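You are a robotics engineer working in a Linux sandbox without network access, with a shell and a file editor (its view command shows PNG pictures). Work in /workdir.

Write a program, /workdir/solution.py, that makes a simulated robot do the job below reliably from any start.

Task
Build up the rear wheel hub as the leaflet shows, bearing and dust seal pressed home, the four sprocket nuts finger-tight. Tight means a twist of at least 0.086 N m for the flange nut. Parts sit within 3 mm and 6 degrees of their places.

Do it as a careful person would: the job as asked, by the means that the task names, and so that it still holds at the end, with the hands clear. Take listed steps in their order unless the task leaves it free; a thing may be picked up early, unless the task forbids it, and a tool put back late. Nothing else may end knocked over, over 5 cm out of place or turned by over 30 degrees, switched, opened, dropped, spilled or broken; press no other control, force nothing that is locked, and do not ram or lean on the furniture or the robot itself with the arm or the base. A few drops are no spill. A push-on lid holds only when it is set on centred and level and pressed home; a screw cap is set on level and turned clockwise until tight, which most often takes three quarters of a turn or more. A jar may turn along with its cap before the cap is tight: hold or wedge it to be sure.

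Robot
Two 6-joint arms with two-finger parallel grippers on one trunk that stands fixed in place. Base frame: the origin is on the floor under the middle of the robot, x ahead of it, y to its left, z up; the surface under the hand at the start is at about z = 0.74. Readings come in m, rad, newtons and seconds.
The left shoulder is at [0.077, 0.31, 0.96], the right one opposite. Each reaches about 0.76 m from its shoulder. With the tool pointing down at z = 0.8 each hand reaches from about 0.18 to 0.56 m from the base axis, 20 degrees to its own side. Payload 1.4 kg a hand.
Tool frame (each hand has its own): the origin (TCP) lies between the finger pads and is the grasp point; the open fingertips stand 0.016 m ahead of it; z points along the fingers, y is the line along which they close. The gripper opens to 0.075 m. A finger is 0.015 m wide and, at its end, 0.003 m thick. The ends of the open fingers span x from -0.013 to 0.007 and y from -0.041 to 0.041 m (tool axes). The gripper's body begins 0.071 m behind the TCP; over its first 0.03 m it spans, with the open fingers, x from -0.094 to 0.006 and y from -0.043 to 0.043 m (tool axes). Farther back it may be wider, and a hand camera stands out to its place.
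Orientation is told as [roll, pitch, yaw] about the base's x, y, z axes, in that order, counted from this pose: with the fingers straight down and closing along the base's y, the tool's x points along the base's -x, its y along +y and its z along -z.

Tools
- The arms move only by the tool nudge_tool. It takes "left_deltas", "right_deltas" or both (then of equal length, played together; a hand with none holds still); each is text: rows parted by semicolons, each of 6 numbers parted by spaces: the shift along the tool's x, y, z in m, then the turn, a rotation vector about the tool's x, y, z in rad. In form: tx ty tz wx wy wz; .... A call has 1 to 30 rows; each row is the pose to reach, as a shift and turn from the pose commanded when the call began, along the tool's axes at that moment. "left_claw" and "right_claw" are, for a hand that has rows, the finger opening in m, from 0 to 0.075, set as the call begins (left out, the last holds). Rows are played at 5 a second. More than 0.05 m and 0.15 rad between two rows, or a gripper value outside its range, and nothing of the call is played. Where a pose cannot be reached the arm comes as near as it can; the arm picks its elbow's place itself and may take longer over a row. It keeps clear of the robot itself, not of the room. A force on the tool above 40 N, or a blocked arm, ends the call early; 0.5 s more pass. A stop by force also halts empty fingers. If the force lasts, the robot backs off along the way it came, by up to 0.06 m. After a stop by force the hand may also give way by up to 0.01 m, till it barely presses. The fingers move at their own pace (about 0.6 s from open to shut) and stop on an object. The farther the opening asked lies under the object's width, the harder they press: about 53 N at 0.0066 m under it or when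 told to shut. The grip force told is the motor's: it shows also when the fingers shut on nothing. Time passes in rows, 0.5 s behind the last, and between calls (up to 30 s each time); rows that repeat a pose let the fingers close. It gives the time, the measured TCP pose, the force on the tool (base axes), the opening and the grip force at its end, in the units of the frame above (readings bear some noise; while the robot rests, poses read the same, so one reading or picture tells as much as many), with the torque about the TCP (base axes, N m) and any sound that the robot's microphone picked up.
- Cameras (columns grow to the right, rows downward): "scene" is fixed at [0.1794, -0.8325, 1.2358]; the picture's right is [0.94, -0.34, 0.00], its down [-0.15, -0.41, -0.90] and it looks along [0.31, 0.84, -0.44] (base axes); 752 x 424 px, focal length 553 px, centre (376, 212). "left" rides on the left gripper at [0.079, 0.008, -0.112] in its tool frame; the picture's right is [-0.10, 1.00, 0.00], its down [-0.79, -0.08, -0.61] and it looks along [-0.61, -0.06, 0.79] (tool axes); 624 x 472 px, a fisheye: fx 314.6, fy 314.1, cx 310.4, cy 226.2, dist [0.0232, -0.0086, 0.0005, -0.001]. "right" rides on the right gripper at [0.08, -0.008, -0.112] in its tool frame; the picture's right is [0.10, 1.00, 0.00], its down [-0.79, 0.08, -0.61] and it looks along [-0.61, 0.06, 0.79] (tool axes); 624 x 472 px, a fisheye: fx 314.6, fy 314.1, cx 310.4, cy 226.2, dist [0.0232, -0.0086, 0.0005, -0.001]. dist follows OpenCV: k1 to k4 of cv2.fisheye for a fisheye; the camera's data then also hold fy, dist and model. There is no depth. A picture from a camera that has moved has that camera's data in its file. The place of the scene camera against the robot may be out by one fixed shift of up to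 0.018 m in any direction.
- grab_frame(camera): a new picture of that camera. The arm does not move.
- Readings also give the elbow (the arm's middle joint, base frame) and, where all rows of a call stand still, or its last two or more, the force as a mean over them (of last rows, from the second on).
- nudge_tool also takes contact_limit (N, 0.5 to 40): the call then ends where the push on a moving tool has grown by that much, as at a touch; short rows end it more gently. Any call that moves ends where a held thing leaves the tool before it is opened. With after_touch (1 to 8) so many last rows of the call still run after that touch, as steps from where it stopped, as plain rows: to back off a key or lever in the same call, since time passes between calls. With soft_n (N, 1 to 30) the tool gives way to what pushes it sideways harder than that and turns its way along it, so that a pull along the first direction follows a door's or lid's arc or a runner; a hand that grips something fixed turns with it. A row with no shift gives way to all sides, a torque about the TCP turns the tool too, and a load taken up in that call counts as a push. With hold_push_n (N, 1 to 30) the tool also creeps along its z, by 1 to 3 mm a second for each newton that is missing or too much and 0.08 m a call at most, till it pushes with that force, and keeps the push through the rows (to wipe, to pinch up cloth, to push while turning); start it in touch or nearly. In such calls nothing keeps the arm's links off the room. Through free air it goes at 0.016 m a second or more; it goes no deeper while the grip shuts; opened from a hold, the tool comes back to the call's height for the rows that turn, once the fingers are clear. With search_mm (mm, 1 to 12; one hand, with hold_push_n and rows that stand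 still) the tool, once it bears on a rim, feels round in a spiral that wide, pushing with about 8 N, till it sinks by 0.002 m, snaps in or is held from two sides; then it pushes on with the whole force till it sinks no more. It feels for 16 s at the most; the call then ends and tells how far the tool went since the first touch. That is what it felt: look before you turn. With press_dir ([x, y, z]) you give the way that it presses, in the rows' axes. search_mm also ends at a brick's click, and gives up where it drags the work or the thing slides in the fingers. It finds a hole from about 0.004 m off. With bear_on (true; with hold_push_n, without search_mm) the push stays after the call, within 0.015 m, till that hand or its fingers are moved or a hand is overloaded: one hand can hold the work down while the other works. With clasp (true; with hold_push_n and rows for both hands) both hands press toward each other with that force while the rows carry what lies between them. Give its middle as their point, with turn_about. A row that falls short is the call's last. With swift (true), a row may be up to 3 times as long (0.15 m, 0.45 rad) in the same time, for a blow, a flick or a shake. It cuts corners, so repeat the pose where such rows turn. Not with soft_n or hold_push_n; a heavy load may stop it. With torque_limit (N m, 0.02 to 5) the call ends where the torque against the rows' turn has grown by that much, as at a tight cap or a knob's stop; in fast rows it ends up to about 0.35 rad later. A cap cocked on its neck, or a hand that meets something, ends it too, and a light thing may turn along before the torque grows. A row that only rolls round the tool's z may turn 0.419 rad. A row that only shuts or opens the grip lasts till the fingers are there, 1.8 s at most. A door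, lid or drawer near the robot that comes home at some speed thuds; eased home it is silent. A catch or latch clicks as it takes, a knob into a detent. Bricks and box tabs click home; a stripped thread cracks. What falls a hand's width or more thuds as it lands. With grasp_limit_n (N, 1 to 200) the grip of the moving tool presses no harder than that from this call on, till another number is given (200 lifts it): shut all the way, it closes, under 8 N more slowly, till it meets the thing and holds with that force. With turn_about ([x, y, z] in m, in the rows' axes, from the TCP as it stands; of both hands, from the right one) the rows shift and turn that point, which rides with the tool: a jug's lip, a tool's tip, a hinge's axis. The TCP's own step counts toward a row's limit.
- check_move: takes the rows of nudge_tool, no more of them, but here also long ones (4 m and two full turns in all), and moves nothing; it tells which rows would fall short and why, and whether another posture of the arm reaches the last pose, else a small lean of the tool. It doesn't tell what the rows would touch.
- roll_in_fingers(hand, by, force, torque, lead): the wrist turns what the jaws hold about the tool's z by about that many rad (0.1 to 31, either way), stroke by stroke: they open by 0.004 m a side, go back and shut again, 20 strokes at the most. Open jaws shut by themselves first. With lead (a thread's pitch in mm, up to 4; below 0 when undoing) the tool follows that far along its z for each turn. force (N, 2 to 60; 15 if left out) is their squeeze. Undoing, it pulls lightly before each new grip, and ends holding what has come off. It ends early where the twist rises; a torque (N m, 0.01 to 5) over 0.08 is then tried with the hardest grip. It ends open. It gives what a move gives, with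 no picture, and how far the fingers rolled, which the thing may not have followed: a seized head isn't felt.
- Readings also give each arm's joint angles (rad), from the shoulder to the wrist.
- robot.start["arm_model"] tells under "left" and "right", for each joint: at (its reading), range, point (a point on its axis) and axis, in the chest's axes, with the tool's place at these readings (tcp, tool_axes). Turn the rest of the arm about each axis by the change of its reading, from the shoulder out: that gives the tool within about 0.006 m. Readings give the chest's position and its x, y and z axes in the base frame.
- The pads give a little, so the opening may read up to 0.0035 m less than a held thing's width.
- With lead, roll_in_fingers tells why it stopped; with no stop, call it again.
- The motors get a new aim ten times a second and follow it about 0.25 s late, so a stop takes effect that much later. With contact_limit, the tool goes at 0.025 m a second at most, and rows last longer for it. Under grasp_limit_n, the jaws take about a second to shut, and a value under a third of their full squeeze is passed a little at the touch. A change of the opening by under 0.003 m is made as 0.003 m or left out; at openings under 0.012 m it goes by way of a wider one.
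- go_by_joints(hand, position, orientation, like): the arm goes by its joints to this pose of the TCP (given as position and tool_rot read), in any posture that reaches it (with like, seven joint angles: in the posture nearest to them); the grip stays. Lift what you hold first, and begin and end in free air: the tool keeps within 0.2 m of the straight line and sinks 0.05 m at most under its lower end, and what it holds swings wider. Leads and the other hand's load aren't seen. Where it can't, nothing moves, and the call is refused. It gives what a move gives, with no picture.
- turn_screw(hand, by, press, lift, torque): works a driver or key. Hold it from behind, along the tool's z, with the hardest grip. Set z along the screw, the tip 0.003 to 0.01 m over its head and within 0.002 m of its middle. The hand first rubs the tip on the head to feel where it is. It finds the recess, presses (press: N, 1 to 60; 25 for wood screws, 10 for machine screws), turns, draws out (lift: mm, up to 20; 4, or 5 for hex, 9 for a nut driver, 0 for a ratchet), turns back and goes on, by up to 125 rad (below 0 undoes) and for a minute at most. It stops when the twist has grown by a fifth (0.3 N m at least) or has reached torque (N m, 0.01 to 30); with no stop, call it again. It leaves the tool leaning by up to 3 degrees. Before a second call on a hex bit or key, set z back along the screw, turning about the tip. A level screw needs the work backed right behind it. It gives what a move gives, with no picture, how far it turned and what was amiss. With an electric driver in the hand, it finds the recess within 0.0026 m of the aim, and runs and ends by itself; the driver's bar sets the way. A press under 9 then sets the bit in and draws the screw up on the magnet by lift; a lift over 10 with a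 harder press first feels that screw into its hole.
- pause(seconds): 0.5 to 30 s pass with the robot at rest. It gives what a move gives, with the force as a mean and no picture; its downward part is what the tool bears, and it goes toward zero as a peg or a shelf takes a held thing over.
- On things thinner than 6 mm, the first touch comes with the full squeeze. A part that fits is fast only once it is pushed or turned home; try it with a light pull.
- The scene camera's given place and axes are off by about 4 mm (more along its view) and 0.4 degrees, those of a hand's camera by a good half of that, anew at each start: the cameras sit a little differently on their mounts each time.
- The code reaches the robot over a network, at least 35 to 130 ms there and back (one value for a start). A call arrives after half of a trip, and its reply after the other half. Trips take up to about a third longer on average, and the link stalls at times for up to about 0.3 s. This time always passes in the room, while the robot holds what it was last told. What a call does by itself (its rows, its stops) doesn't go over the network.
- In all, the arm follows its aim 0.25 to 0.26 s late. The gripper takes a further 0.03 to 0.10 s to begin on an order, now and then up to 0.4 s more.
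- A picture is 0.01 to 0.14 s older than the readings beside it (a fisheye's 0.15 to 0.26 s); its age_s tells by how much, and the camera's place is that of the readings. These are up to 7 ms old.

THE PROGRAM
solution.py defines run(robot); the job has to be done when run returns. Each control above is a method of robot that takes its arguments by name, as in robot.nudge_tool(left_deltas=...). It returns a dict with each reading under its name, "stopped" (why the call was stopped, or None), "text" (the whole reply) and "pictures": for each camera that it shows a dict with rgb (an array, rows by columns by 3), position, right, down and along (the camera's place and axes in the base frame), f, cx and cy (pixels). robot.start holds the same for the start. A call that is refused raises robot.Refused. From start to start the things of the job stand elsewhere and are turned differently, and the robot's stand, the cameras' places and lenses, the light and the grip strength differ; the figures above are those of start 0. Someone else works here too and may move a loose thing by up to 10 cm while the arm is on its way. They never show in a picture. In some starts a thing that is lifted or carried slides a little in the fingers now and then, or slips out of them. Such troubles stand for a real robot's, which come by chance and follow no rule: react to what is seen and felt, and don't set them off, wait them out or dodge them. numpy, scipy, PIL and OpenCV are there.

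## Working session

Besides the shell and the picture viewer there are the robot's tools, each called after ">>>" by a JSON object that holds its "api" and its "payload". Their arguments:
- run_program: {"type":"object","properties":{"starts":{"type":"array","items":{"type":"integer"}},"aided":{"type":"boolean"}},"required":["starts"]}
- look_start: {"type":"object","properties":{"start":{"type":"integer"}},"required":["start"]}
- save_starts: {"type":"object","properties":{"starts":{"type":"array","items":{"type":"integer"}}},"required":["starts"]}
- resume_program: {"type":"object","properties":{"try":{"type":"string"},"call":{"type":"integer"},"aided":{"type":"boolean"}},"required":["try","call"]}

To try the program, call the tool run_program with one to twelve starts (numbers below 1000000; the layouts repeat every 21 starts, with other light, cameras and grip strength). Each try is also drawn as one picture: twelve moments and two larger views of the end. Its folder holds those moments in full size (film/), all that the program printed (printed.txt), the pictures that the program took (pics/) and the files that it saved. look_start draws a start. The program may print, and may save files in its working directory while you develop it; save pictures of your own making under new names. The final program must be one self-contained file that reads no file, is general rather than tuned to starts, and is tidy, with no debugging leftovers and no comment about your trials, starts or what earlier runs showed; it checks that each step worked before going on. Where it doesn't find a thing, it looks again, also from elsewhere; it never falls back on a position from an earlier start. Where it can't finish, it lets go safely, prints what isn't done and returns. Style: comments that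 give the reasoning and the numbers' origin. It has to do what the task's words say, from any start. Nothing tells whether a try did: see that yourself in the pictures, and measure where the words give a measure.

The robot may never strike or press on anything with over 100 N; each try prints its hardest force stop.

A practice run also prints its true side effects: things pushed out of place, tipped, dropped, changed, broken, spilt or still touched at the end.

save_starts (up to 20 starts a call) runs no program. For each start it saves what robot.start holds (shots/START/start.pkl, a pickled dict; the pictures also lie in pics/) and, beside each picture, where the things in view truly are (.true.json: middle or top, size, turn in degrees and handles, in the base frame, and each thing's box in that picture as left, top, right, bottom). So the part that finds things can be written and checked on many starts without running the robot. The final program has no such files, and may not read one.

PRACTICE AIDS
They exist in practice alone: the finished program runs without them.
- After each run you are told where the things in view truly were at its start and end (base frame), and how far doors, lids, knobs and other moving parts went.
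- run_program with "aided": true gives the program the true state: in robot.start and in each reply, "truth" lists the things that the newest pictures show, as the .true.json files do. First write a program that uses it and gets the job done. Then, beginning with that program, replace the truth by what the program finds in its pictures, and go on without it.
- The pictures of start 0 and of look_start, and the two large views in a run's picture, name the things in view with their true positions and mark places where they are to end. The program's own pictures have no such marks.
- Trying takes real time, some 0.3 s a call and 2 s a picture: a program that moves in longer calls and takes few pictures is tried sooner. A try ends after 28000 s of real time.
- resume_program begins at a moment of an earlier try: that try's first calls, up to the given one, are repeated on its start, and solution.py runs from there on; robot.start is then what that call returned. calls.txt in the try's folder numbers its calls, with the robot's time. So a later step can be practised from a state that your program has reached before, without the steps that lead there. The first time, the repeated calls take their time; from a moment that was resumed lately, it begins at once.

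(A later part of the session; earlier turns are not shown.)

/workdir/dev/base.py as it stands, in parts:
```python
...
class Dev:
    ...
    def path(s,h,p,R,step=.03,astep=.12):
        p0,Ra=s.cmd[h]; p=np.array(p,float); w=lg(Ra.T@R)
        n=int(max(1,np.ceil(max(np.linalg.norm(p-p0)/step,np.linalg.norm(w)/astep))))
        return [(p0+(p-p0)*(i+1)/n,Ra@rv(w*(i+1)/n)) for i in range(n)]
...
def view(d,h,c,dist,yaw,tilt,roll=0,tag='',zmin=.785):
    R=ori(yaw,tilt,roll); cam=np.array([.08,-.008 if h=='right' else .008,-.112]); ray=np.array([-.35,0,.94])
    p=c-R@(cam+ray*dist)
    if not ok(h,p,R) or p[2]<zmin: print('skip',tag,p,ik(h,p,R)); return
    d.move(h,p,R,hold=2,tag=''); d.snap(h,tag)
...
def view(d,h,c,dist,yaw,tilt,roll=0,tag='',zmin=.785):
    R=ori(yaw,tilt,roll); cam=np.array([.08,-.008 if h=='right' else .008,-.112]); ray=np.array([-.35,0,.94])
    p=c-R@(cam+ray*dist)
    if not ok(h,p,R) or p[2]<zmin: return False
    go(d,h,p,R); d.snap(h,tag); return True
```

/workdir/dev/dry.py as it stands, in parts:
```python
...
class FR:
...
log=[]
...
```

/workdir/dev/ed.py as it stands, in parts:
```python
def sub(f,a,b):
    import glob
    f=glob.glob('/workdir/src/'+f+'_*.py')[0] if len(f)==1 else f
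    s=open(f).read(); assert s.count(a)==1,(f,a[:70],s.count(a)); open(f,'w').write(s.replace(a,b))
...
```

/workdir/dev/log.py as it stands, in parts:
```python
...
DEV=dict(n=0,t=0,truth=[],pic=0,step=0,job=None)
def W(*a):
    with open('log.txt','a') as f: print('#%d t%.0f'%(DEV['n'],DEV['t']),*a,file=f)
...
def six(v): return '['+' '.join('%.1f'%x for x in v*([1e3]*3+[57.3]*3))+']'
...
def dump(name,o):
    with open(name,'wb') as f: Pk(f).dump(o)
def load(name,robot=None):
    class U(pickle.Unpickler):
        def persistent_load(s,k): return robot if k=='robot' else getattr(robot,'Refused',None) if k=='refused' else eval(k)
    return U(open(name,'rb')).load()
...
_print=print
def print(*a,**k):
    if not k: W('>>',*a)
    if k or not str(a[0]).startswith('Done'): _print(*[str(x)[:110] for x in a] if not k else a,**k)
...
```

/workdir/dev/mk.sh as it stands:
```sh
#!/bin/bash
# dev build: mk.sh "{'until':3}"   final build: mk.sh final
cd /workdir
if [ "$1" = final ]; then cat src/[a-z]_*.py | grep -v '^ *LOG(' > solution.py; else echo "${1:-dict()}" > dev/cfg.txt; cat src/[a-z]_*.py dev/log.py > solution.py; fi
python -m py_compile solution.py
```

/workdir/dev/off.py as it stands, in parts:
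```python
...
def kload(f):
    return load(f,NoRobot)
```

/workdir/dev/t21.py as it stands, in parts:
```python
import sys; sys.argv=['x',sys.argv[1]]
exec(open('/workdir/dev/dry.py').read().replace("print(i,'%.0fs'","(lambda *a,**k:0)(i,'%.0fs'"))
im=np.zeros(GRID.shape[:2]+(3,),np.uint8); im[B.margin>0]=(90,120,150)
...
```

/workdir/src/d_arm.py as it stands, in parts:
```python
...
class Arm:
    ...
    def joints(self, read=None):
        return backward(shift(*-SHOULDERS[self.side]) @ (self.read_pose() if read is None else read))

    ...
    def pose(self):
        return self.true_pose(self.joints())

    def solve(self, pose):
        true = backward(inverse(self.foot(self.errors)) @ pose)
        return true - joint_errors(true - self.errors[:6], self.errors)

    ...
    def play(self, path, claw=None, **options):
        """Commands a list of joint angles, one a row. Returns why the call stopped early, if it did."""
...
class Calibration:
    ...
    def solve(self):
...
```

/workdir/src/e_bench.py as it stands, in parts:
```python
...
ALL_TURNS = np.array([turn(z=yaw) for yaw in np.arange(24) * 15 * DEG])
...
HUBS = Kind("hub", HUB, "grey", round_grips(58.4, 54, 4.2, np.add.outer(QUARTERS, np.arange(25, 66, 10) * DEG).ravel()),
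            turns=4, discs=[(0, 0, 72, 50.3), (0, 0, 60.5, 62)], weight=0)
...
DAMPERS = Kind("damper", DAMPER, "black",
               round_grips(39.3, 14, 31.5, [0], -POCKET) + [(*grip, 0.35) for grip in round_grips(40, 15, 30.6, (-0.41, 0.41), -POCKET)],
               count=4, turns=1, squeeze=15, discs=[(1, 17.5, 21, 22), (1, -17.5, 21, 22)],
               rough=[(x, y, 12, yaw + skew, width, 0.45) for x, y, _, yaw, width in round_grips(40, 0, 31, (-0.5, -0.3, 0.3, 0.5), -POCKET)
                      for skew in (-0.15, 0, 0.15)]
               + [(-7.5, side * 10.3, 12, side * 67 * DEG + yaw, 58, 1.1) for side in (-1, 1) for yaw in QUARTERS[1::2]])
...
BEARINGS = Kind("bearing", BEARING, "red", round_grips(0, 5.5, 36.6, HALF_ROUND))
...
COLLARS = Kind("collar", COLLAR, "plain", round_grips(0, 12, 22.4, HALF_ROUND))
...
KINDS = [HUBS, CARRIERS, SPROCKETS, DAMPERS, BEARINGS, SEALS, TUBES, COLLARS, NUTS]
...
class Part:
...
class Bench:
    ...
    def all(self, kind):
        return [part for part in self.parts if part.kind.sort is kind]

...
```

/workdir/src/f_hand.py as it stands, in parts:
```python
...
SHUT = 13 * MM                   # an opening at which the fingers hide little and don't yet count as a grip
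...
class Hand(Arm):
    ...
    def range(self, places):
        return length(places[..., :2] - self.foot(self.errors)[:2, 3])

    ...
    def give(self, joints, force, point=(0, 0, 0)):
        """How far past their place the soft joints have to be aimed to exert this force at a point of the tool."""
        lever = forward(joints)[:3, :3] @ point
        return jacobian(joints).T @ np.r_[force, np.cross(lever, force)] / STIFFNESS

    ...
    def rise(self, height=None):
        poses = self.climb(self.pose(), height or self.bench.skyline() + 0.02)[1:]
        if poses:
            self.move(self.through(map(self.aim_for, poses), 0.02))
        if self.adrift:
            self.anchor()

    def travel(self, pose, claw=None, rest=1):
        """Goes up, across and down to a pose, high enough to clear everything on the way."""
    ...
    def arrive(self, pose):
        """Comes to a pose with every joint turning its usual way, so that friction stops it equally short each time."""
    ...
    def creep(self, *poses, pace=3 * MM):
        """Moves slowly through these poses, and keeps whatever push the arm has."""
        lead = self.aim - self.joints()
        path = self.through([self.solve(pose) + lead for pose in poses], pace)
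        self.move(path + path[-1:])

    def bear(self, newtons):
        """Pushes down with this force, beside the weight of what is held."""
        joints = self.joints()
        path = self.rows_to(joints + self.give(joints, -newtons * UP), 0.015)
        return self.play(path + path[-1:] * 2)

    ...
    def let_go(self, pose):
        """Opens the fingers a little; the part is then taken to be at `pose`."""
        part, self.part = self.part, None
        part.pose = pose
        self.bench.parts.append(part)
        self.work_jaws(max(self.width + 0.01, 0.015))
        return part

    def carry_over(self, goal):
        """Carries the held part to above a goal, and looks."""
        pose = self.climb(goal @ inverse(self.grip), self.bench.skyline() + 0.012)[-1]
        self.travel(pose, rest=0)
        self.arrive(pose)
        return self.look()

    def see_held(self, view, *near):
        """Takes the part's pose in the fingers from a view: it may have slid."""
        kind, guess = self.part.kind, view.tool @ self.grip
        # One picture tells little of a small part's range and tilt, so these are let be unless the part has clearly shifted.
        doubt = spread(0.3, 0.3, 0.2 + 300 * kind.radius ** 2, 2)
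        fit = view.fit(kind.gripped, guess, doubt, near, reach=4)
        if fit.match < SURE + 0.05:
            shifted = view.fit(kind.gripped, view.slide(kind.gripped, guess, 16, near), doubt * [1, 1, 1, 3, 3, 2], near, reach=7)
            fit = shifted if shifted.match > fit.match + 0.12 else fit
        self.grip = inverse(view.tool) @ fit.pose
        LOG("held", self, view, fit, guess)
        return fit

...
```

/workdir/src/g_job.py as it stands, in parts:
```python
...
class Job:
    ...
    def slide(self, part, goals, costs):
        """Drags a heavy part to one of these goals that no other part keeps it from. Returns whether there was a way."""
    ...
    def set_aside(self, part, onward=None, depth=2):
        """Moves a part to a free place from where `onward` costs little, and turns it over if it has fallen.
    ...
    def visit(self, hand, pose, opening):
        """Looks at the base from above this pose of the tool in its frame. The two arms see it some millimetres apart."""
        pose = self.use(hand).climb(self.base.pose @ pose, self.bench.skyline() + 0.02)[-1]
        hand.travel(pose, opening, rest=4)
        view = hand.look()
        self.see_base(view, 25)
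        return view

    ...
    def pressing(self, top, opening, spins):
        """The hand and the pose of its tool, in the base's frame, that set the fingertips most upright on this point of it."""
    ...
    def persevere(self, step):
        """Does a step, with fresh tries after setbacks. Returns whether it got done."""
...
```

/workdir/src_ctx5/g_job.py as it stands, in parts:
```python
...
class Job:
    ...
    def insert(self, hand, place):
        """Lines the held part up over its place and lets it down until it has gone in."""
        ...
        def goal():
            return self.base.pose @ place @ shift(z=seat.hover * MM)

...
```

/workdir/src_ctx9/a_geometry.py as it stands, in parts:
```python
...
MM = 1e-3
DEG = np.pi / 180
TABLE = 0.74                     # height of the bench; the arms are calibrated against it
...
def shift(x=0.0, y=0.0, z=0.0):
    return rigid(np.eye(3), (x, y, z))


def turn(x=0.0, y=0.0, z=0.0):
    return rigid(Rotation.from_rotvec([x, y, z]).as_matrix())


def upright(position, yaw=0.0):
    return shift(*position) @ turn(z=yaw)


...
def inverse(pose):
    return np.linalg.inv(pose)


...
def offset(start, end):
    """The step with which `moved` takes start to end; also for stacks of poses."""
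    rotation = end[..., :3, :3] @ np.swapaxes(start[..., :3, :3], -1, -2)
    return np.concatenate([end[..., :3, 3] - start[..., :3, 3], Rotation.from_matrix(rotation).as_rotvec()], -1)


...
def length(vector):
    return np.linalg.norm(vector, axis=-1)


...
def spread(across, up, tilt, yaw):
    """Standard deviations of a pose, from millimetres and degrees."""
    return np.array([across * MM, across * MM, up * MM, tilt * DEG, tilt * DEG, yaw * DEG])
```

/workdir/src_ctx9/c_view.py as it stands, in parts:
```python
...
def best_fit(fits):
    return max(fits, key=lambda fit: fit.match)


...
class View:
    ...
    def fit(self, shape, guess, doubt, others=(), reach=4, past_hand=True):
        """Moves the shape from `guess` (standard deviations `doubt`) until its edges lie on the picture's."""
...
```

```bash
cd /workdir && cat src/c_view.py | sed -n 1,188p; cat dev/off.py dev/dry.py dev/dryall.sh
```

```text
# ---------------------------------------------------------------- pictures and the fitting of shapes to them

SIGHT_STEPS = np.r_[np.arange(1.2, 20, 1.0), np.arange(20, 130, 2.0)] * MM
# The circles of hub and carrier match at any turn, and one edge of a rib is easily taken for the other. So a fit
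# is started at each of these turns.
QUARTER_TURN = np.arange(-42, 43, 6) * DEG


def camera_pose(picture):
    left, _, right = np.linalg.svd(np.c_[picture["right"], picture["down"], picture["along"]])
    return rigid(left @ right, picture["position"])


class Fit:
    """Where a shape was found, what the picture alone tells of that, and how well its edges matched."""

    def __init__(self, pose, weight, match, extent):
        self.pose, self.weight, self.match, self.extent = pose, weight, match, extent


def best_fit(fits):
    return max(fits, key=lambda fit: fit.match)


def recent(method):
    """A property that is kept only for the last few views, to save memory."""
    return property(functools.lru_cache(maxsize=4)(method))


class View:
    """A picture of a hand's fisheye camera, taken at the joint readings `joints`."""

    def __init__(self, picture, arm, joints, opening):
        self.rgb, self.arm, self.joints, self.opening = picture["rgb"], arm, joints, opening
        self.focal = np.array([picture["f"], picture["fy"]])
        self.centre = np.array([picture["cx"], picture["cy"]])
        self.bend = np.r_[np.asarray(picture["dist"])[::-1], 1]
        self.locate()

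    def locate(self):
        """Takes up the arm's newest calibration."""
        self.tool = self.arm.true_pose(self.joints)
        self.camera = self.tool @ self.arm.mount()
        self.eye, self.to_camera = self.camera[:3, 3], inverse(self.camera)

    @recent
    def image(self):
        return cv2.GaussianBlur(self.rgb.astype(np.float32), (0, 0), 0.6)

    @recent
    def grain(self):
        """The picture's gradients as complex numbers, squared so that they don't tell which side is the brighter."""
        blurred = cv2.GaussianBlur(self.image, (0, 0), 1.2)
        slope = (cv2.Sobel(blurred, -1, 1, 0) + 1j * cv2.Sobel(blurred, -1, 0, 1)) / 8
        slope = np.take_along_axis(slope, abs(slope).argmax(axis=2)[..., None], 2)[..., 0]
        return (slope ** 2 / (abs(slope) ** 2 + 4)).astype(np.complex64)

    def colours(self):
        """Masks of the materials. Tones are logarithms counted from the bench's wood, which cancels light and cast."""
        red, green, blue = np.moveaxis(np.log(self.image + 4), -1, 0)
        tone, warmth = np.dstack([red - green, blue - green, green]), (red - blue) * (green > 3.5)
        red, blue, light = np.moveaxis(tone - np.median(tone[warmth >= 0.75 * np.percentile(warmth, 85)], axis=0), -1, 0)
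        plain = (blue - red > 0.22) & (red > -0.45)
        return {"wood": (abs(red) < 0.07) & (abs(blue) < 0.09), "plain": plain,
                "black": plain & (light < -0.25), "grey": plain & (light > -0.45),
                "brass": (blue < -0.1) & (blue + red < -0.15) & (red > -0.3), "red": red > 0.35, "green": red < -0.45}

    def past_hand(self):
        """A mask of the pixels that show something else than the hand and the lens's dark corners."""
        rows, columns = self.rgb.shape[:2]
        pixels = np.stack(np.meshgrid(np.arange(4, columns, 8), np.arange(4, rows, 8)), -1)
        blind = self.behind_hand(self.eye + self.rays(pixels.reshape(-1, 2))).reshape(pixels.shape[:2])
        blind |= length((pixels - self.centre) / self.focal) > 1.05
        return cv2.resize(cv2.dilate(np.uint8(blind), np.ones((3, 3))), (columns, rows), interpolation=cv2.INTER_NEAREST) == 0

    def project(self, points):
        points = apply(self.to_camera, points)
        aside = length(points[..., :2]) + 1e-12
        angle = np.arctan2(aside, points[..., 2])
        scale = angle * np.polyval(self.bend, np.minimum(angle, 1.5) ** 2) / aside
        return points[..., :2] * scale[..., None] * self.focal + self.centre

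    def rays(self, pixels):
        flat = (pixels - self.centre) / self.focal
        angle = bent = length(flat) + 1e-12
        for _ in range(4):
            angle = bent / np.polyval(self.bend, angle ** 2)
        rays = np.concatenate([flat * (np.sin(angle) / bent)[..., None], np.cos(angle)[..., None]], -1)
        return rays @ self.camera[:3, :3].T

    def in_frame(self, pixels, margin=5):
        return np.all((pixels > margin) & (pixels < np.array(self.rgb.shape[1::-1]) - 1 - margin), axis=-1)

    def hidden(self, points, things):
        """Which points lie behind any of the (shape, pose) pairs."""
        toward = self.eye - points
        sight = points[:, None] + (toward / length(toward)[:, None])[:, None] * SIGHT_STEPS[:, None]
        hidden = np.zeros(len(points), bool)
        for shape, pose in things:
            hidden |= shape.contains(apply(inverse(pose), sight)).any(axis=1)
        return hidden

    def behind_hand(self, points):
        toward = self.eye - points
        # The hand lies between 0.06 and 0.2 m from its camera.
        ranges = np.minimum(np.arange(0.06, 0.2, 1.5 * MM), length(toward)[:, None] - MM)
        sight = self.eye - (toward / length(toward)[:, None])[:, None] * ranges[..., None]
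        return hand(self.opening).contains(apply(inverse(self.tool), sight)).any(axis=1)

    def seen_edges(self, shape, pose, others, past_hand=True):
        """The shape's edges, in its own frame, that nothing hides."""
        edges = shape.outline(apply(inverse(pose), self.eye))
        edges = edges[self.in_frame(self.project(apply(pose, edges[:, :3])))]
        points = apply(pose, edges[:, :3])
        hidden = self.hidden(points, [(shape, pose), *others])
        return edges[~(hidden | self.behind_hand(points))] if past_hand else edges[~hidden]

    def trace(self, edges, pose):
        """Points, pixels, the unit normals there and the pixels that each point stands for."""
        points = apply(pose, edges[:, :3])
        pixels = self.project(points)
        along = self.project(points + edges[:, 3:] @ pose[:3, :3].T * 0.1) - pixels
        extent = length(along) + 1e-9
        return points, pixels, along[:, ::-1] * [-1, 1] / extent[:, None], extent * 10

    def nearest_edges(self, pixels, normals, reach):
        """How far along each normal the likeliest step in colour lies, and its contrast."""
        steps = np.arange(-reach - 1, reach + 1.01, 0.5)
        image, colours = self.image, 0
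        for aside in (-1, 0, 1):
            spots = (pixels + aside * normals[:, ::-1] * [-1, 1])[:, None] + normals[:, None] * steps[:, None]
            colours = colours + cv2.remap(image, spots.astype(np.float32), None, cv2.INTER_CUBIC) / 3
        slope = length(colours[:, 2:] - colours[:, :-2])
        before, here, after, steps = slope[:, :-2], slope[:, 1:-1], slope[:, 2:], steps[2:-2]
        merit = np.where((here >= before) & (here > after), np.sqrt(here) * np.exp(-(steps / reach) ** 2), 0)
        best = np.arange(len(merit)), merit.argmax(axis=1)
        peak = 0.25 * (before[best] - after[best]) / np.minimum(before[best] - 2 * here[best] + after[best], -1e-6)
        brightness = colours[:, 2:-2][best].mean(axis=1)
        return steps[best[1]] + np.clip(peak, -0.5, 0.5), (merit[best] > 0) * here[best] / (3 + 0.03 * brightness)

    def fit(self, shape, guess, doubt, others=(), reach=4, past_hand=True):
        """Moves the shape from `guess` (standard deviations `doubt`) until its edges lie on the picture's."""
        pose, prior = guess, np.diag(1 / doubt ** 2)
        reaches = [r for r in (12, 9, 7, 5, 4, 3) if r <= reach] + [2.5, 2, 2, 1.5, 1.5]
        for count, reach in enumerate(reaches):
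            if count in (0, len(reaches) - 3):
                edges = self.seen_edges(shape, pose, others, past_hand)
            if len(edges) < 8:
                return Fit(guess, np.zeros((6, 6)), 0.0, 0.0)
            points, pixels, normals, extent = self.trace(edges, pose)
            miss, contrast = self.nearest_edges(pixels, normals, reach)
            slopes = np.stack([((self.project(points + 1e-5 * axis) - pixels) * normals).sum(1) for axis in np.eye(3)], 1) / 1e-5
            jacobian = np.c_[slopes, np.cross(points - pose[:3, 3], slopes)]
            # An edge is good to a quarter of a pixel over stretches of 15 pixels: about one unit of weight a pixel.
            weights = extent * np.minimum(contrast, 1) / (1 + (miss / (0.3 * reach)) ** 2) * min(1, (2 / reach) ** 2)
            weight, pull = jacobian.T @ (jacobian * weights[:, None]), jacobian.T @ (weights * miss)
            # Blur and chamfers blunt a part's apparent size by some 0.15 mm, and so the range that follows from it.
            ray = np.r_[pose[:3, 3] - self.eye, 0, 0, 0] * 0.15 * MM / shape.radius
            keep = np.eye(6) - np.outer(weight @ ray, ray) / (1 + ray @ weight @ ray)
            weight, pull = keep @ weight, keep @ pull
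            pose = moved(pose, np.linalg.solve(weight + prior, pull - prior @ offset(guess, pose)))
        hits = np.minimum(contrast, 1) * np.exp(-(miss / 0.8) ** 2)
        return Fit(pose, weight, np.average(hits, weights=extent), extent.sum())

    def slide(self, shape, pose, radius, others=(), past_hand=True):
        """The pose swung about the camera, by up to `radius` pixels, to where its edges match best."""
        edges = self.seen_edges(shape, pose, others, past_hand)
        if len(edges) < 8:
            return pose
        points, pixels, normals, extent = self.trace(edges, pose)
        field, score = np.pad(self.grain, radius), 0
        for (u, v), normal, size in zip(np.round(pixels).astype(int), normals, extent):
            score = score + size * (field[v:v + 2 * radius + 1, u:u + 2 * radius + 1] * complex(normal[0], -normal[1]) ** 2).real
        best = np.array(np.unravel_index(score.argmax(), score.shape)[::-1]) - radius
        ray = points.mean(axis=0) - self.eye
        slopes = [self.project(self.eye + ray + 1e-5 * np.cross(axis, ray)) - self.project(self.eye + ray) for axis in np.eye(3)]
        swing = np.linalg.pinv(np.transpose(slopes) / 1e-5, rcond=1e-3) @ best
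        return shift(*self.eye) @ turn(*swing) @ shift(*-self.eye) @ pose

    def seek(self, shape, guess, pixels):
        """The best fit of the hub or the carrier within so many pixels of a guess that is poor in range, tilt and turn."""
        doubt = spread(20, 20, 4, 6)
        starts = [shift(*(guess[:3, 3] - self.eye) * share) @ guess for share in (-0.1, 0, 0.1)]
        rough = best_fit(self.fit(shape, self.slide(shape, start, pixels), doubt, reach=9) for start in starts)
        return best_fit(self.fit(shape, rough.pose @ turn(z=yaw), doubt, reach=5) for yaw in QUARTER_TURN)
import sys,glob,pickle,time; sys.path.insert(0,'/workdir/dev')
exec(''.join(open(f).read() for f in sorted(glob.glob('/workdir/src/[a-z]_*.py'))))
np.set_printoptions(precision=4,suppress=True,linewidth=200)
class FakeArm:
    def __init__(s,cam,tool,side): s.cam,s.tool,s.side=cam,tool,side
    def true_pose(s,q): return s.tool
    def mount(s): return inverse(s.tool)@s.cam
def mkview(l,raw=False):
    cam,tool=l['raw'] if raw else (l['camera'],l['tool'])
    return View(dict(rgb=l['rgb'],f=l['focal'][0],fy=l['focal'][1],cx=l['centre'][0],cy=l['centre'][1],dist=l['bend'][:4][::-1]),FakeArm(cam,tool,l['side']),None,l['opening'])
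def sheet(ims,cols,name='/workdir/v/m.png',size=None):
    if size: ims=[cv2.resize(i,(size,size*i.shape[0]//i.shape[1]),interpolation=cv2.INTER_AREA) for i in ims]
    while len(ims)%cols: ims.append(ims[0]*0)
    cv2.imwrite(name,np.vstack([np.hstack(ims[i:i+cols]) for i in range(0,len(ims),cols)]))
SURV=[0,1,2,3,4,5,6,7,8,9,13,19]
def surv(i): return pickle.load(open(f'/workdir/runs/028_start{i}/survey.pkl','rb'))
def truth_pose(t):
    T=upright((*t['centre'][:2],t['foot_top_z'][0]),t['yaw']*DEG)
    return T
_x=open('/workdir/dev/xlib.py').read(); exec(_x[_x.index('def draw('):_x.index('def look_pose')])
import json
def loadpic(f):
    p={k:(np.array(v) if isinstance(v,list) else v) for k,v in json.load(open(f[:-4]+'.json')).items()}; p['rgb']=cv2.imread(f)[...,::-1].copy(); return p
def alltruth(i):
    out=[]
    for f in glob.glob(f'/workdir/shots/{i}/pics/*.true.json'):
        for t in json.load(open(f))['things']:
            if not any(t['name']==o['name'] and t['centre']==o['centre'] for o in out): out.append(t)
    return out
def rawarms(i):
    class FR: start=pickle.load(open(f'/workdir/shots/{i}/start.pkl','rb'))
    return {h:Arm(FR,h,dict(FR.start)) for h in SHOULDERS}
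def rawview(arms,f,opening=.05):
    a=arms[f[:-4].split('_')[-1]]; p=loadpic(f); return View(p,a,a.joints(camera_pose(p)@inverse(a.given_mount)),opening)
def LOG(*a): pass
_x=open('/workdir/dev/log.py').read(); exec(_x[_x.index('import pickle'):_x.index('def LOG')]); 
class NoRobot:
    class Refused(Exception): pass
def kload(f):
    return load(f,NoRobot)
# offline dry run of the planner on the true layouts
from off import *
import off
R=pickle.load(open('/workdir/dev/benches.pkl','rb')); KN={k.name:k for k in KINDS}
start=pickle.load(open('/workdir/shots/0/start.pkl','rb'))
class FR:
    class Refused(Exception): pass
FR.start=start
log=[]
def LOG(tag,*a):
    if tag in('ferry','drag','fetch','flip'):
        p=a[0]; lean=np.arccos(min(1,-p.grasp[2,2])); log.append('%s%s.%s(%.1f,%.1f)'%({'ferry':'>>','drag':'==','fetch':'','flip':'~~'}[tag],p.part.kind.name[:3],p.hand.side[0],lean,p.cost))
    if tag=='site': log.append('site%s c%.1f from%s'%(a[0].round(2),a[1],a[2].round(2)))
off.LOG=LOG
def put(self,path,claw=None,**o):
    self.aim=path[-1]; P=shift(*SHOULDERS[self.side])@forward(self.aim)
    self.readings[self.side+'_position']=P[:3,3]; self.readings[self.side+'_tool_rot']=Rotation.from_matrix(P[:3,:3]@DOWNWARD).as_euler('xyz')
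    if claw is not None and not self.part: self.readings[self.side+'_grip_width']=max(claw,0)
    self.rows=getattr(self,'rows',0)+len(path)+3
    c=self.clearance(self.true_pose(np.array(path)),self.opening(),*[p for p in self.bench.parts if p.fitted or p is getattr(self,'tgt',None)]).min()
    if c<0: log.append('HIT%.0f'%(c*1e3))
Arm.play=put; Arm.anchor=lambda s:setattr(s,'adrift',False); Hand.give=lambda s,j,f,point=0:np.zeros(6)
def take(self,part,grasp,width):
    self.tgt=part; depth=part.shape.height-apply(grasp,(0,0,TIPS))[2]
    hover=self.within_reach(shift(z=max(depth+.03,.05))@part.pose@grasp); self.travel(hover,min(width+GAP,.075),rest=0); self.arrive(hover); self.arrive(part.pose@grasp)
    self.readings[self.side+'_grip_width']=width; self.bench.parts.remove(part); self.part,self.grip,self.width=part,inverse(grasp),width
Hand.take=take; Hand.look=lambda s:None; Hand.see_held=lambda s,*a:None; Hand.sight=lambda s,*a:None
def seat(self,kind,places):
    hand,place=self.fetch(kind,places,self.hands if kind is not NUTS else [self.nearest_hand(self.site)],(self.lean,) if kind is NUTS else kind.leans[:4 if kind is SEALS else 6]); S=SEATS[kind]; g=self.base.pose@place@shift(z=(S.rim+HOVER)*MM); hand.carry_over(g); hand.arrive(g@inverse(hand.grip)); hand.arrive(shift(z=(S.low-S.rim-HOVER)*MM)@g@inverse(hand.grip))
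    part=hand.let_go(self.base.pose@place@shift(z=S.home*MM)); part.fitted=True; hand.rise()
    if kind is not NUTS: h,P=self.pressing(place@shift(z=S.home*MM+part.shape.height),PRESSES[kind][0],ALL_TURNS[::12] if kind is DAMPERS else ALL_TURNS); self.visit(h,P,SHUT); (h is not hand or P[2,2]>-.99) and log.append('p%s%.1f'%(h.side[0],np.arccos(-P[2,2])))
    return part
Job.see_base=lambda *a:None
Job.seat=seat
def fit_nut(s,stud):
    hand, at = s.nearest_hand(s.site), (s.base.pose @ stud)[:3, 3]; ahead = heading(at - SHOULDERS[hand.side])
    s.lean = next((lean for lean in LEANS[:3] if hand.slack(tool_pose(at + 0.075 * UP, ahead, lean)) > 0.1), LEANS[3]); s.seat(NUTS,[stud])
Job.fit_nut=fit_nut
def find(s,kind):
    L=[p for p in s.bench.all(kind) if not p.fitted]
    if not L: raise KeyError(kind.name)
    return L
Job.find=find
Job.look_for_lost=lambda s:None; Bench.lose=lambda s,p:log.append('raked')
ims=[]
for i in (list(map(int,sys.argv[1:])) or range(20)):
    r=R[i]; J=Job(FR); B=J.bench; log.clear(); t0=time.time()
    B.parts=[Part(KN[n],P) for n,P in r['parts']]; J.base=B.all(HUBS)[0]; [B.parts.remove(p) for p in B.all(HUBS)[1:]]; J.rack=[B.all(SPROCKETS)[0].pose[:2,3].copy()]*2 if B.all(SPROCKETS) else None
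    if r['margin'] is not None: B.margin,B.leaflet=r['margin'],r['leaflet']
    else:
        c=r['lf'][0]['centre'] if r['lf'] else (.8,0); B.leaflet=c[1]-.21,c[1]+.21,[0,c[0]-.098]; edge=min(.33,min(p.pose[0,3]-p.kind.radius*.5 for p in B.parts))
        B.margin=np.minimum(np.minimum(GRID[...,0]-edge,.55-abs(GRID[...,1])),B.off_leaflet(np.dstack([GRID,np.full(GRID.shape[:2],TABLE)])))
    for name,step in J.steps()[1:]:
        try: step()
        except Setback as e: log.append('!!%s: %s'%(name,e)); break
        except KeyError as e: log.append('(no %s)'%e)
    print(i,'%.0fs'%(time.time()-t0),'rows',sum(getattr(h,'rows',0) for h in J.hands),' '.join(log).replace('0.','.'),flush=True)
cd /workdir/dev; seq 0 19 | OMP_NUM_THREADS=1 xargs -P 2 -n 1 python dry.py > /tmp/dry.txt 2>&1; sort -n /tmp/dry.txt | grep -E '!!|HIT|\(no|Error' | cut -c1-700; sort -n /tmp/dry.txt | awk '{n=gsub(/>>/,""); printf "%s:%d ", $1, n}'
```

```bash
cd /workdir && sed -i 's/return {h:Arm(FR,h,dict(FR.start)) for h in SHOULDERS}/return {h:Arm(FR,h,dict(FR.start),lambda s:None) for h in SHOULDERS}/' dev/off.py && sed -i 's/part.fitted=True; hand.rise()/part.fitted=part.fast=True; hand.rise()/' dev/dry.py && awk -F'[# ]' '$2>=350 && $2<=402' runs/045_start48/log.txt | cut -c1-140 | head -30; cat > /tmp/t1.py <<'E'
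import sys; sys.path.insert(0,'/workdir/dev')
from off import *
for f in sorted(glob.glob('/workdir/runs/045_start48/k/03[6-9]*_gauge.pkl'))[:8]:
    K=kload(f); v=K['view']; kind=K['held'].kind; guess=K['fit'].pose
    near=[(p.shape,p.pose) for p in K['parts'] if length(p.pose[:2,3]-K['base'].pose[:2,3])<p.kind.radius+.1]
    doubt=spread(0.3,0.3,0.2+300*kind.radius**2,2)
    out=[]
    for yaw in (0,-.1,.1,-.2,.2):
        s=guess@turn(z=yaw)
        ft=v.fit(kind.gripped,v.slide(kind.gripped,s,16,near),doubt*[1,1,1,3,3,2],near,reach=7)
        out.append('%.2f(%.1f)'%(ft.match,offset(guess,ft.pose)[5]/DEG))
    print(f[-14:],kind.name,'%.2f'%K['fit'].match,out)
E
python /tmp/t1.py
```

```text
#353 t579 miss [-1.3 0.8 -0.3 -0.0 0.4 0.3]
#355 t581 miss [-0.8 -0.4 -2.1 -0.3 0.5 0.1]
#357 t584 grip w31.6 m 0.33 off [2.5 0.3 -0.3 0.3 -1.0 1.0]
#361 t591   held m 0.28 slid [0.2 -0.1 0.0 0.5 -0.3 -0.0]
#361 t591 gauge [-0.1 0.4 75.7 0.7 0.6 -0.2] m 0.28 0.75 w31.6 TRUE-est [-2.8 1.6 2.2] h23
#363 t593   held m 0.29 slid [0.2 -0.2 0.0 -0.8 -0.0 0.6]
#363 t593 gauge [0.1 -0.2 67.4 -0.6 -0.8 0.6] m 0.29 0.75 w31.6 TRUE-est [-2.6 1.4 1.6] h24
#366 t597   held m 0.33 slid [0.1 0.2 0.1 -0.0 0.9 -0.9]
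#366 t597 gauge [-0.0 0.7 59.5 -0.9 -0.5 -0.4] m 0.33 0.73 w31.6 TRUE-est [-3.1 2.0 1.6] h24
#368 t600   held m 0.31 slid [0.0 -0.1 0.0 0.4 0.2 0.5]
#368 t600 gauge [2.0 -0.4 67.4 -0.1 0.8 0.1] m 0.31 0.73 w31.6 TRUE-est [-3.2 1.5 2.6] h22
#370 t602   held m 0.32 slid [-0.0 0.1 -0.0 0.4 0.0 -0.0]
#370 t602 gauge [0.0 -0.3 67.9 0.2 0.4 0.2] m 0.32 0.73 w31.6 TRUE-est [-3.1 1.0 2.2] h23
#373 t606   held m 0.33 slid [0.1 0.2 0.1 0.2 0.1 0.2]
#373 t606 gauge [1.5 0.5 57.8 0.3 0.4 0.3] m 0.33 0.70 w31.6 TRUE-est [-3.6 1.7 1.3] h25
#375 t609   held m 0.34 slid [-0.2 0.0 -0.1 0.5 0.6 -0.1]
#375 t609 gauge [3.4 0.5 68.1 0.1 1.1 -0.1] m 0.34 0.74 w31.6 TRUE-est [-3.8 1.1 1.8] h24
#377 t611   held m 0.31 slid [-0.0 -0.4 -0.2 -0.7 0.1 -0.3]
#377 t611 gauge [0.7 -0.7 66.6 -0.6 -0.4 -0.6] m 0.31 0.73 w31.6 TRUE-est [-4.1 2.0 1.4] h25
#379 t613   held m 0.34 slid [-0.0 0.1 0.0 0.1 0.6 0.4]
#379 t613 gauge [-1.3 0.5 66.7 -0.4 0.4 0.7] m 0.34 0.73 w31.6 TRUE-est [-3.8 1.7 1.3] h24
#381 t616   held m 0.33 slid [0.1 -0.0 0.1 0.2 0.2 -0.1]
#381 t616 gauge [-0.2 -0.3 66.1 -0.2 0.1 -0.1] m 0.33 0.73 w31.6 TRUE-est [-4.0 2.1 2.0] h24
#384 t620   held m 0.34 slid [-0.0 -0.0 -0.0 -0.5 0.5 0.7]
#384 t620 gauge [0.4 1.3 59.4 -0.5 -0.1 0.6] m 0.34 0.73 w31.6 TRUE-est [-3.5 1.5 1.7] h24
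#386 t622   held m 0.34 slid [-0.3 0.1 -0.0 0.7 0.6 -0.6]
#386 t622 gauge [1.0 -0.6 67.0 -0.1 1.1 -0.8] m 0.34 0.74 w31.6 TRUE-est [-3.5 1.9 2.0] h24
#388 t624   held m 0.37 slid [-0.1 0.2 0.1 0.2 0.1 0.2]
#388 t624 gauge [1.2 0.6 67.5 0.1 0.4 0.1] m 0.37 0.73 w31.6 TRUE-est [-3.5 1.1 2.5] h23
#390 t627   held m 0.38 slid [0.1 0.1 0.1 0.3 0.2 -0.2]
0361_gauge.pkl damper 0.28 ['0.33(-2.2)', '0.53(-5.7)', '0.31(5.1)', '0.48(-7.3)', '0.34(13.0)']
0363_gauge.pkl damper 0.29 ['0.34(-0.0)', '0.57(-6.6)', '0.34(6.5)', '0.52(-7.6)', '0.33(11.7)']
0366_gauge.pkl damper 0.33 ['0.30(0.4)', '0.52(-5.5)', '0.43(5.4)', '0.45(-8.0)', '0.36(11.3)']
0368_gauge.pkl damper 0.31 ['0.38(0.2)', '0.52(-5.8)', '0.36(4.7)', '0.43(-8.7)', '0.30(12.0)']
0370_gauge.pkl damper 0.32 ['0.38(0.9)', '0.56(-6.3)', '0.38(6.3)', '0.43(-9.8)', '0.37(11.8)']
0373_gauge.pkl damper 0.33 ['0.32(-0.3)', '0.49(-6.0)', '0.35(3.8)', '0.45(-8.3)', '0.34(13.4)']
0375_gauge.pkl damper 0.34 ['0.34(-0.4)', '0.50(-6.1)', '0.32(7.7)', '0.38(-8.6)', '0.35(12.6)']
0377_gauge.pkl damper 0.31 ['0.39(1.7)', '0.49(-5.0)', '0.37(5.6)', '0.39(-9.8)', '0.36(12.4)']
```

```bash
cd /workdir && cat dev/ed.py && python - <<'E'
import sys; sys.path.insert(0,'dev')
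from ed import *
sub('f','''            shifted = view.fit(kind.gripped, view.slide(kind.gripped, guess, 16, near), doubt * [1, 1, 1, 3, 3, 2], near, reach=7)
''','''            # A damper's curved sides let it turn as it is squeezed.
            starts = [view.slide(kind.gripped, guess @ turn(z=yaw), 16, near) for yaw in ((0, -0.1, 0.1, -0.2, 0.2) if kind is DAMPERS else (0,))]
            shifted = best_fit(view.fit(kind.gripped, start, doubt * [1, 1, 1, 3, 3, 2], near, reach=7) for start in starts)
''')
E
cat src/a_geometry.py | head -40; dev/mk.sh && time bash dev/dryall.sh
```

```text
def sub(f,a,b):
    import glob
    f=glob.glob('/workdir/src/'+f+'_*.py')[0] if len(f)==1 else f
    s=open(f).read(); assert s.count(a)==1,(f,a[:70],s.count(a)); open(f,'w').write(s.replace(a,b))
def between(f,a,b,new):
    import glob
    f=glob.glob('/workdir/src/'+f+'_*.py')[0] if len(f)==1 else f
    s=open(f).read(); assert s.count(a)==1,(f,a[:70],s.count(a)); i=s.index(a); j=s.index(b,i+1) if b else len(s); open(f,'w').write(s[:i]+new+s[j:])
"""Builds up the rear wheel hub as its leaflet shows."""
import collections
import contextlib
import functools
import itertools
import re

import cv2
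import numpy as np
from scipy.spatial.transform import Rotation

MM = 1e-3
DEG = np.pi / 180
TABLE = 0.74                     # height of the bench; the arms are calibrated against it
UP = np.array([0.0, 0.0, 1.0])
DOWNWARD = np.diag([-1.0, 1.0, -1.0])    # the tool's axes at roll = pitch = yaw = 0


# ---------------------------------------------------------------- poses (4 x 4 matrices)

def rigid(rotation, position=(0, 0, 0)):
    pose = np.eye(4)
    pose[:3, :3], pose[:3, 3] = rotation, position
    return pose


def shift(x=0.0, y=0.0, z=0.0):
    return rigid(np.eye(3), (x, y, z))


def turn(x=0.0, y=0.0, z=0.0):
    return rigid(Rotation.from_rotvec([x, y, z]).as_matrix())


def upright(position, yaw=0.0):
    return shift(*position) @ turn(z=yaw)


def tool_pose(position, yaw, lean=0.0):
    """The fingers point down, swung forward by `lean` toward the heading `yaw`."""
3 10s rows 3623 site[ .46 -.18] c8.2 from[.65 .05] >>car.r(.0,.4) ==hub.l(.7,.8) >>tub.l(.0,.7) tub.r(.0,.0) bea.r(.4,.5) >>dam.r(.7,2.2) dam.r(.0,.1) >>dam.l(.4,2.3) dam.r(.0,.4) >>dam.l(.4,2.4) dam.r(.0,.4) >>dam.l(.8,3.5) dam.r(.0,.6) car.r(.0,.1) ==spr.r(.6,2.4) spr.r(.0,.3) nut.r(.0,.1) nut.r(.0,.4) nut.r(.0,.5) HIT-2 HIT-2 HIT-3 raked HIT-3 raked >>nut.l(.7,1.4) nut.r(.0,.1) >>sea.l(.0,1.1) sea.r(.0,.4) >>col.l(.9,1.5) col.r(.0,.0)
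13 8s rows 3456 site[ .46 -.2 ] c9.4 from[.67 .03] >>nut.r(.1,.3) >>car.r(.0,.5) ==hub.l(.8,.9) tub.r(.0,.2) >>bea.l(.0,1.1) bea.r(.0,.1) >>dam.l(.0,2.1) dam.r(.4,.4) >>dam.l(.8,2.7) dam.r(.4,.4) >>dam.l(.0,2.1) dam.r(.4,.5) HIT-0 HIT-0 HIT-3 raked >>dam.l(.8,3.5) dam.r(.4,.5) car.r(.0,.1) ==spr.r(.7,2.1) spr.r(.0,.3) nut.r(.0,.1) nut.r(.0,.1) nut.r(.0,.1) nut.r(.0,.5) sea.r(.0,.4) >>col.l(.4,.8) col.r(.0,.0)
0:4 1:2 2:6 3:9 4:5 5:6 6:8 7:3 8:3 9:3 10:3 11:4 12:4 13:8 14:4 15:1 16:4 17:4 18:4 19:4 
real	1m44.605s
user	3m2.586s
sys	0m8.674s
```

```bash
cd /workdir && grep -n "identify collar\|no way\|CHECKPOINT 15\|flip\|ferry collar\|fetch collar" runs/045_start42/log.txt | tail -12 | cut -c1-160; cat > dev/dry_fallen.py <<'E'
import sys; sys.argv=sys.argv[:1]
src=open('/workdir/dev/dry.py').read(); exec(src[:src.index('ims=[]')])
Hand.tip_out=lambda s,goal:(s.carry_over(goal),s.arrive(goal@inverse(s.grip)),s.let_go(goal),s.rise(),log.append('TIPPED'))
for yaw in np.arange(0,180,22.5):
    S=load('/workdir/runs/045_start42/ck15.pkl',FR); J=S['job']; B=J.bench; B.kinds=KINDS; log.clear()
    for h in J.hands: h.tried=[]; h.hear=B.hear
    B.parts=[p for p in B.parts if p.kind is not COLLARS]; c=Part(COLLARS.postures[1],upright((.637,-.112,TABLE),yaw*DEG)); B.parts.append(c)
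    try:
        for _ in range(4):
            J.set_aside(c)
            if 'TIPPED' in log: break
    except Setback as e: log.append(str(e))
    print(yaw,' '.join(log))
E
cd dev && python dry_fallen.py
```

```text
449:#1046 t2214 CHECKPOINT 15
450:#1047 t2217 ferry collar right lean 0.56 cost 0.78 [622.7 -73.7] -> [420.0 -220.0]
459:#1065 t2253 identify collar [642.5 -112.5] -> 1 [-14.  45.] [0.32, 0.59] TRUE ('[-5.5 0.5 -2.0]', 90, 'h27')
462:#1065 t2253 >> Setback: no way to take the collar
463:#1065 t2253 >> Setback: no way to take the collar
464:#1065 t2253 >> Setback: no way to take the collar
465:#1065 t2253 >> Setback: no way to take the collar
466:#1065 t2253 >> Setback: no way to take the collar
467:#1065 t2253 >> Setback: no way to take the collar
0.0 ~~col.r(0.8,1.5) TIPPED
22.5 ~~col.r(0.8,1.1) TIPPED
45.0 ~~col.r(0.8,1.1) TIPPED
67.5 ~~col.r(0.8,1.2) TIPPED
90.0 ~~col.r(0.8,2.7) TIPPED
112.5 ~~col.r(0.6,2.7) TIPPED
135.0 >>col.r(0.6,1.8) ~~col.r(0.5,1.0) TIPPED
157.5 ~~col.r(0.6,2.5) TIPPED
```

```bash
cd /workdir
cat > dev/y7.py <<'E'
try:
    B=job.bench; hub=B.all(HUBS)[0]; bea=B.all(BEARINGS)[0]
    for p in B.parts: p.fast=p.fitted
    bea.fast=False
    for h in job.hands: h.hear=B.hear
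    def tr(*names): return [(t['name'][:12],t['centre'],t['yaw']) for t in DEV['truth'] if any(n in t['name'] for n in names)]
    def ck(n):
        r=job.hands[0].readings; r.pop('pictures',None); dump('ck%d.pkl'%n,dict(job=job,n=DEV['n'],step=n)); W('CHECKPOINT',n)
    def mend(tag):
        print(tag,'POP' if not bea.fast else 'quiet')
        if not bea.fast: print('secured',job.persevere(job.secure_bearing),tr('carrier','hub'))
    mend('start'); ck(21)
    def at(x,y,z,opening):
        hand,pose=job.pressing(shift(x*MM,y*MM,z*MM),opening,ALL_TURNS); job.visit(hand,pose,SHUT); P=job.base.pose@pose
        hand.travel(shift(z=.015)@P,opening,rest=0); hand.arrive(shift(z=8*MM)@P); return hand,P
    def off(hand): hand.bear(2); hand.bear(0); hand.rise()
    hand,P=at(0,0,35.5,.028); hand.creep(shift(z=-2*MM)@P)
    for f in (4,10,16,22,28,31):
        s=hand.bear(f); W('static',f,bea.fast,six(offset(P,hand.pose())))
        if s or not bea.fast: break
    off(hand); mend('static %d'%f)
    for d in ((1,0),(0,1)):
        hand,P=at(0,0,35.5,.028); hand.creep(shift(z=-2*MM)@P); hand.bear(10); j=hand.joints()
        for f in (3,6,9,-3,-6,-9):
            s=hand.play([j+hand.give(j,np.array([d[0]*f,d[1]*f,-12.]))]*3); W('side',d,f,bea.fast,six(offset(P,hand.pose())))
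            if s or not bea.fast: break
        off(hand); mend('side %s %d'%(d,f))
    hand,P=at(63,14,30.3,.013); hand.creep(shift(z=-2*MM)@P)
    for f in (4,10,16,22):
        s=hand.bear(f); W('edge',f,bea.fast,six(offset(P,hand.pose())))
        if s or not bea.fast: break
    off(hand); mend('edge %d'%f)
    hand,P=at(0,0,35.5,.028)
    for depth in (5,12,20):
        hand.arrive(shift(z=8*MM)@P); s=hand.play([hand.solve(shift(z=-depth*MM)@P)]*3); W('knock',depth,bea.fast,six(offset(P,hand.pose())))
        if s or not bea.fast: break
    off(hand); mend('knock %d'%depth)
    ck(22)
except Exception: _print(traceback.format_exc()[-700:]); W(traceback.format_exc())
E
dev/mk.sh "dict(exp='y7.py',resume='/workdir/runs/045_start52/ck15.pkl')"
```

```text
(no output)
```

>>> {"api": "resume_program", "payload": {"try": "045_start52", "call": 884, "aided": true}}

```text
start 52: the program ran to its end; ended at 2937 s after 588 calls; force stops 0; side effects: rh carrier is still touched; picture: runs/048_start52/film.png
truly, at the start (base frame, m): rear wheel hub middle [0.542, -0.06, 0.771], turned 41.0 degrees; black distance tube middle [0.428, 0.109, 0.757], turned 77.0 degrees; rubber damper middle [0.546, 0.214, 0.751], turned 106.0 degrees; rubber damper middle [0.36, 0.316, 0.751], turned -164.0 degrees; rubber damper middle [0.497, 0.113, 0.751], turned 130.0 degrees; rubber damper middle [0.653, 0.266, 0.751], turned -169.0 degrees; sprocket carrier middle [0.399, -0.262, 0.761], turned 166.0 degrees; chain sprocket middle [0.598, -0.271, 0.752], turned -70.0 degrees; silver axle collar middle [0.375, 0.135, 0.751], turned 44.0 degrees; wheel bearing middle [0.367, -0.127, 0.746], turned -58.0 degrees; green dust seal middle [0.517, 0.334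, 0.744], turned -63.0 degrees; flange nut middle [0.447, -0.473, 0.746], turned 53.0 degrees; flange nut middle [0.494, -0.415, 0.746], turned 69.0 degrees; flange nut middle [0.364, 0.005, 0.746], turned -97.0 degrees; flange nut middle [0.569, -0.47, 0.746], turned -3.0 degrees
truly, at the end (base frame, m): rear wheel hub middle [0.38, -0.09, 0.771], turned 39.0 degrees; rubber damper middle [0.384, -0.053, 0.789], turned 83.0 degrees; rubber damper middle [0.343, -0.086, 0.789], turned 173.0 degrees; rubber damper middle [0.418, -0.095, 0.789], turned -7.0 degrees; rubber damper middle [0.375, -0.128, 0.789], turned -97.0 degrees; sprocket carrier middle [0.379, -0.09, 0.837], turned -142.0 degrees; chain sprocket middle [0.378, -0.09, 0.844], turned 38.0 degrees; silver axle collar middle [0.375, 0.135, 0.751], turned 44.0 degrees; wheel bearing middle [0.38, -0.09, 0.796], turned -66.0 degrees; green dust seal middle [0.379, -0.09, 0.85], turned -1.0 degrees; flange nut middle [0.334, -0.085, 0.853], turned 154.0 degrees; flange nut middle [0.424, -0.095, 0.854], turned 170.0 degrees; flange nut middle [0.374, -0.135, 0.853], turned -134.0 degrees; flange nut middle [0.384, -0.045, 0.854], turned 117.0 degrees; rear hub leaflet middle [0.789, -0.075, 0.873], turned -90.0 degrees
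start POP
Setback: the hub isn't where it was
Setback: the hub isn't where it was
secured True [('rear wheel h', [0.38, -0.09, 0.771], 39.0), ('sprocket car', [0.379, -0.091, 0.806], -142.0), ('rear hub le
static 31 quiet
side (1, 0) 9 POP
Setback: the hub isn't where it was
Setback: the hub isn't where it was
Setback: the hub isn't where it was
Setback: the hub isn't where it was
Setback: the hub isn't where it was
Setback: the hub isn't where it was
Setback: the hub isn't where it was
Setback: the hub isn't where it was
Setback: the hub isn't where it was
Setback: the hub isn't where it was
Setback: the hub isn't where it was
Setback: the hub isn't where it was
secured False [('rear wheel h', [0.38, -0.09, 0.771], 39.0), ('sprocket car', [0.38, -0.09, 0.806], -142.0), ('rear hub lea'
Traceback (most recent call last):
  File "<string>", line 23, in <module>
  File "<string>", line 14, in at
  File "solution.py", line 1671, in visit
    self.see_base(view, 25)
    ~~~~~~~~~~~~~^^^^^^^^^^
  File "solution.py", line 1660, in see_base
    raise Setback("the hub isn't where it was")
<run_path>.Setback: the hub isn't where it was
```

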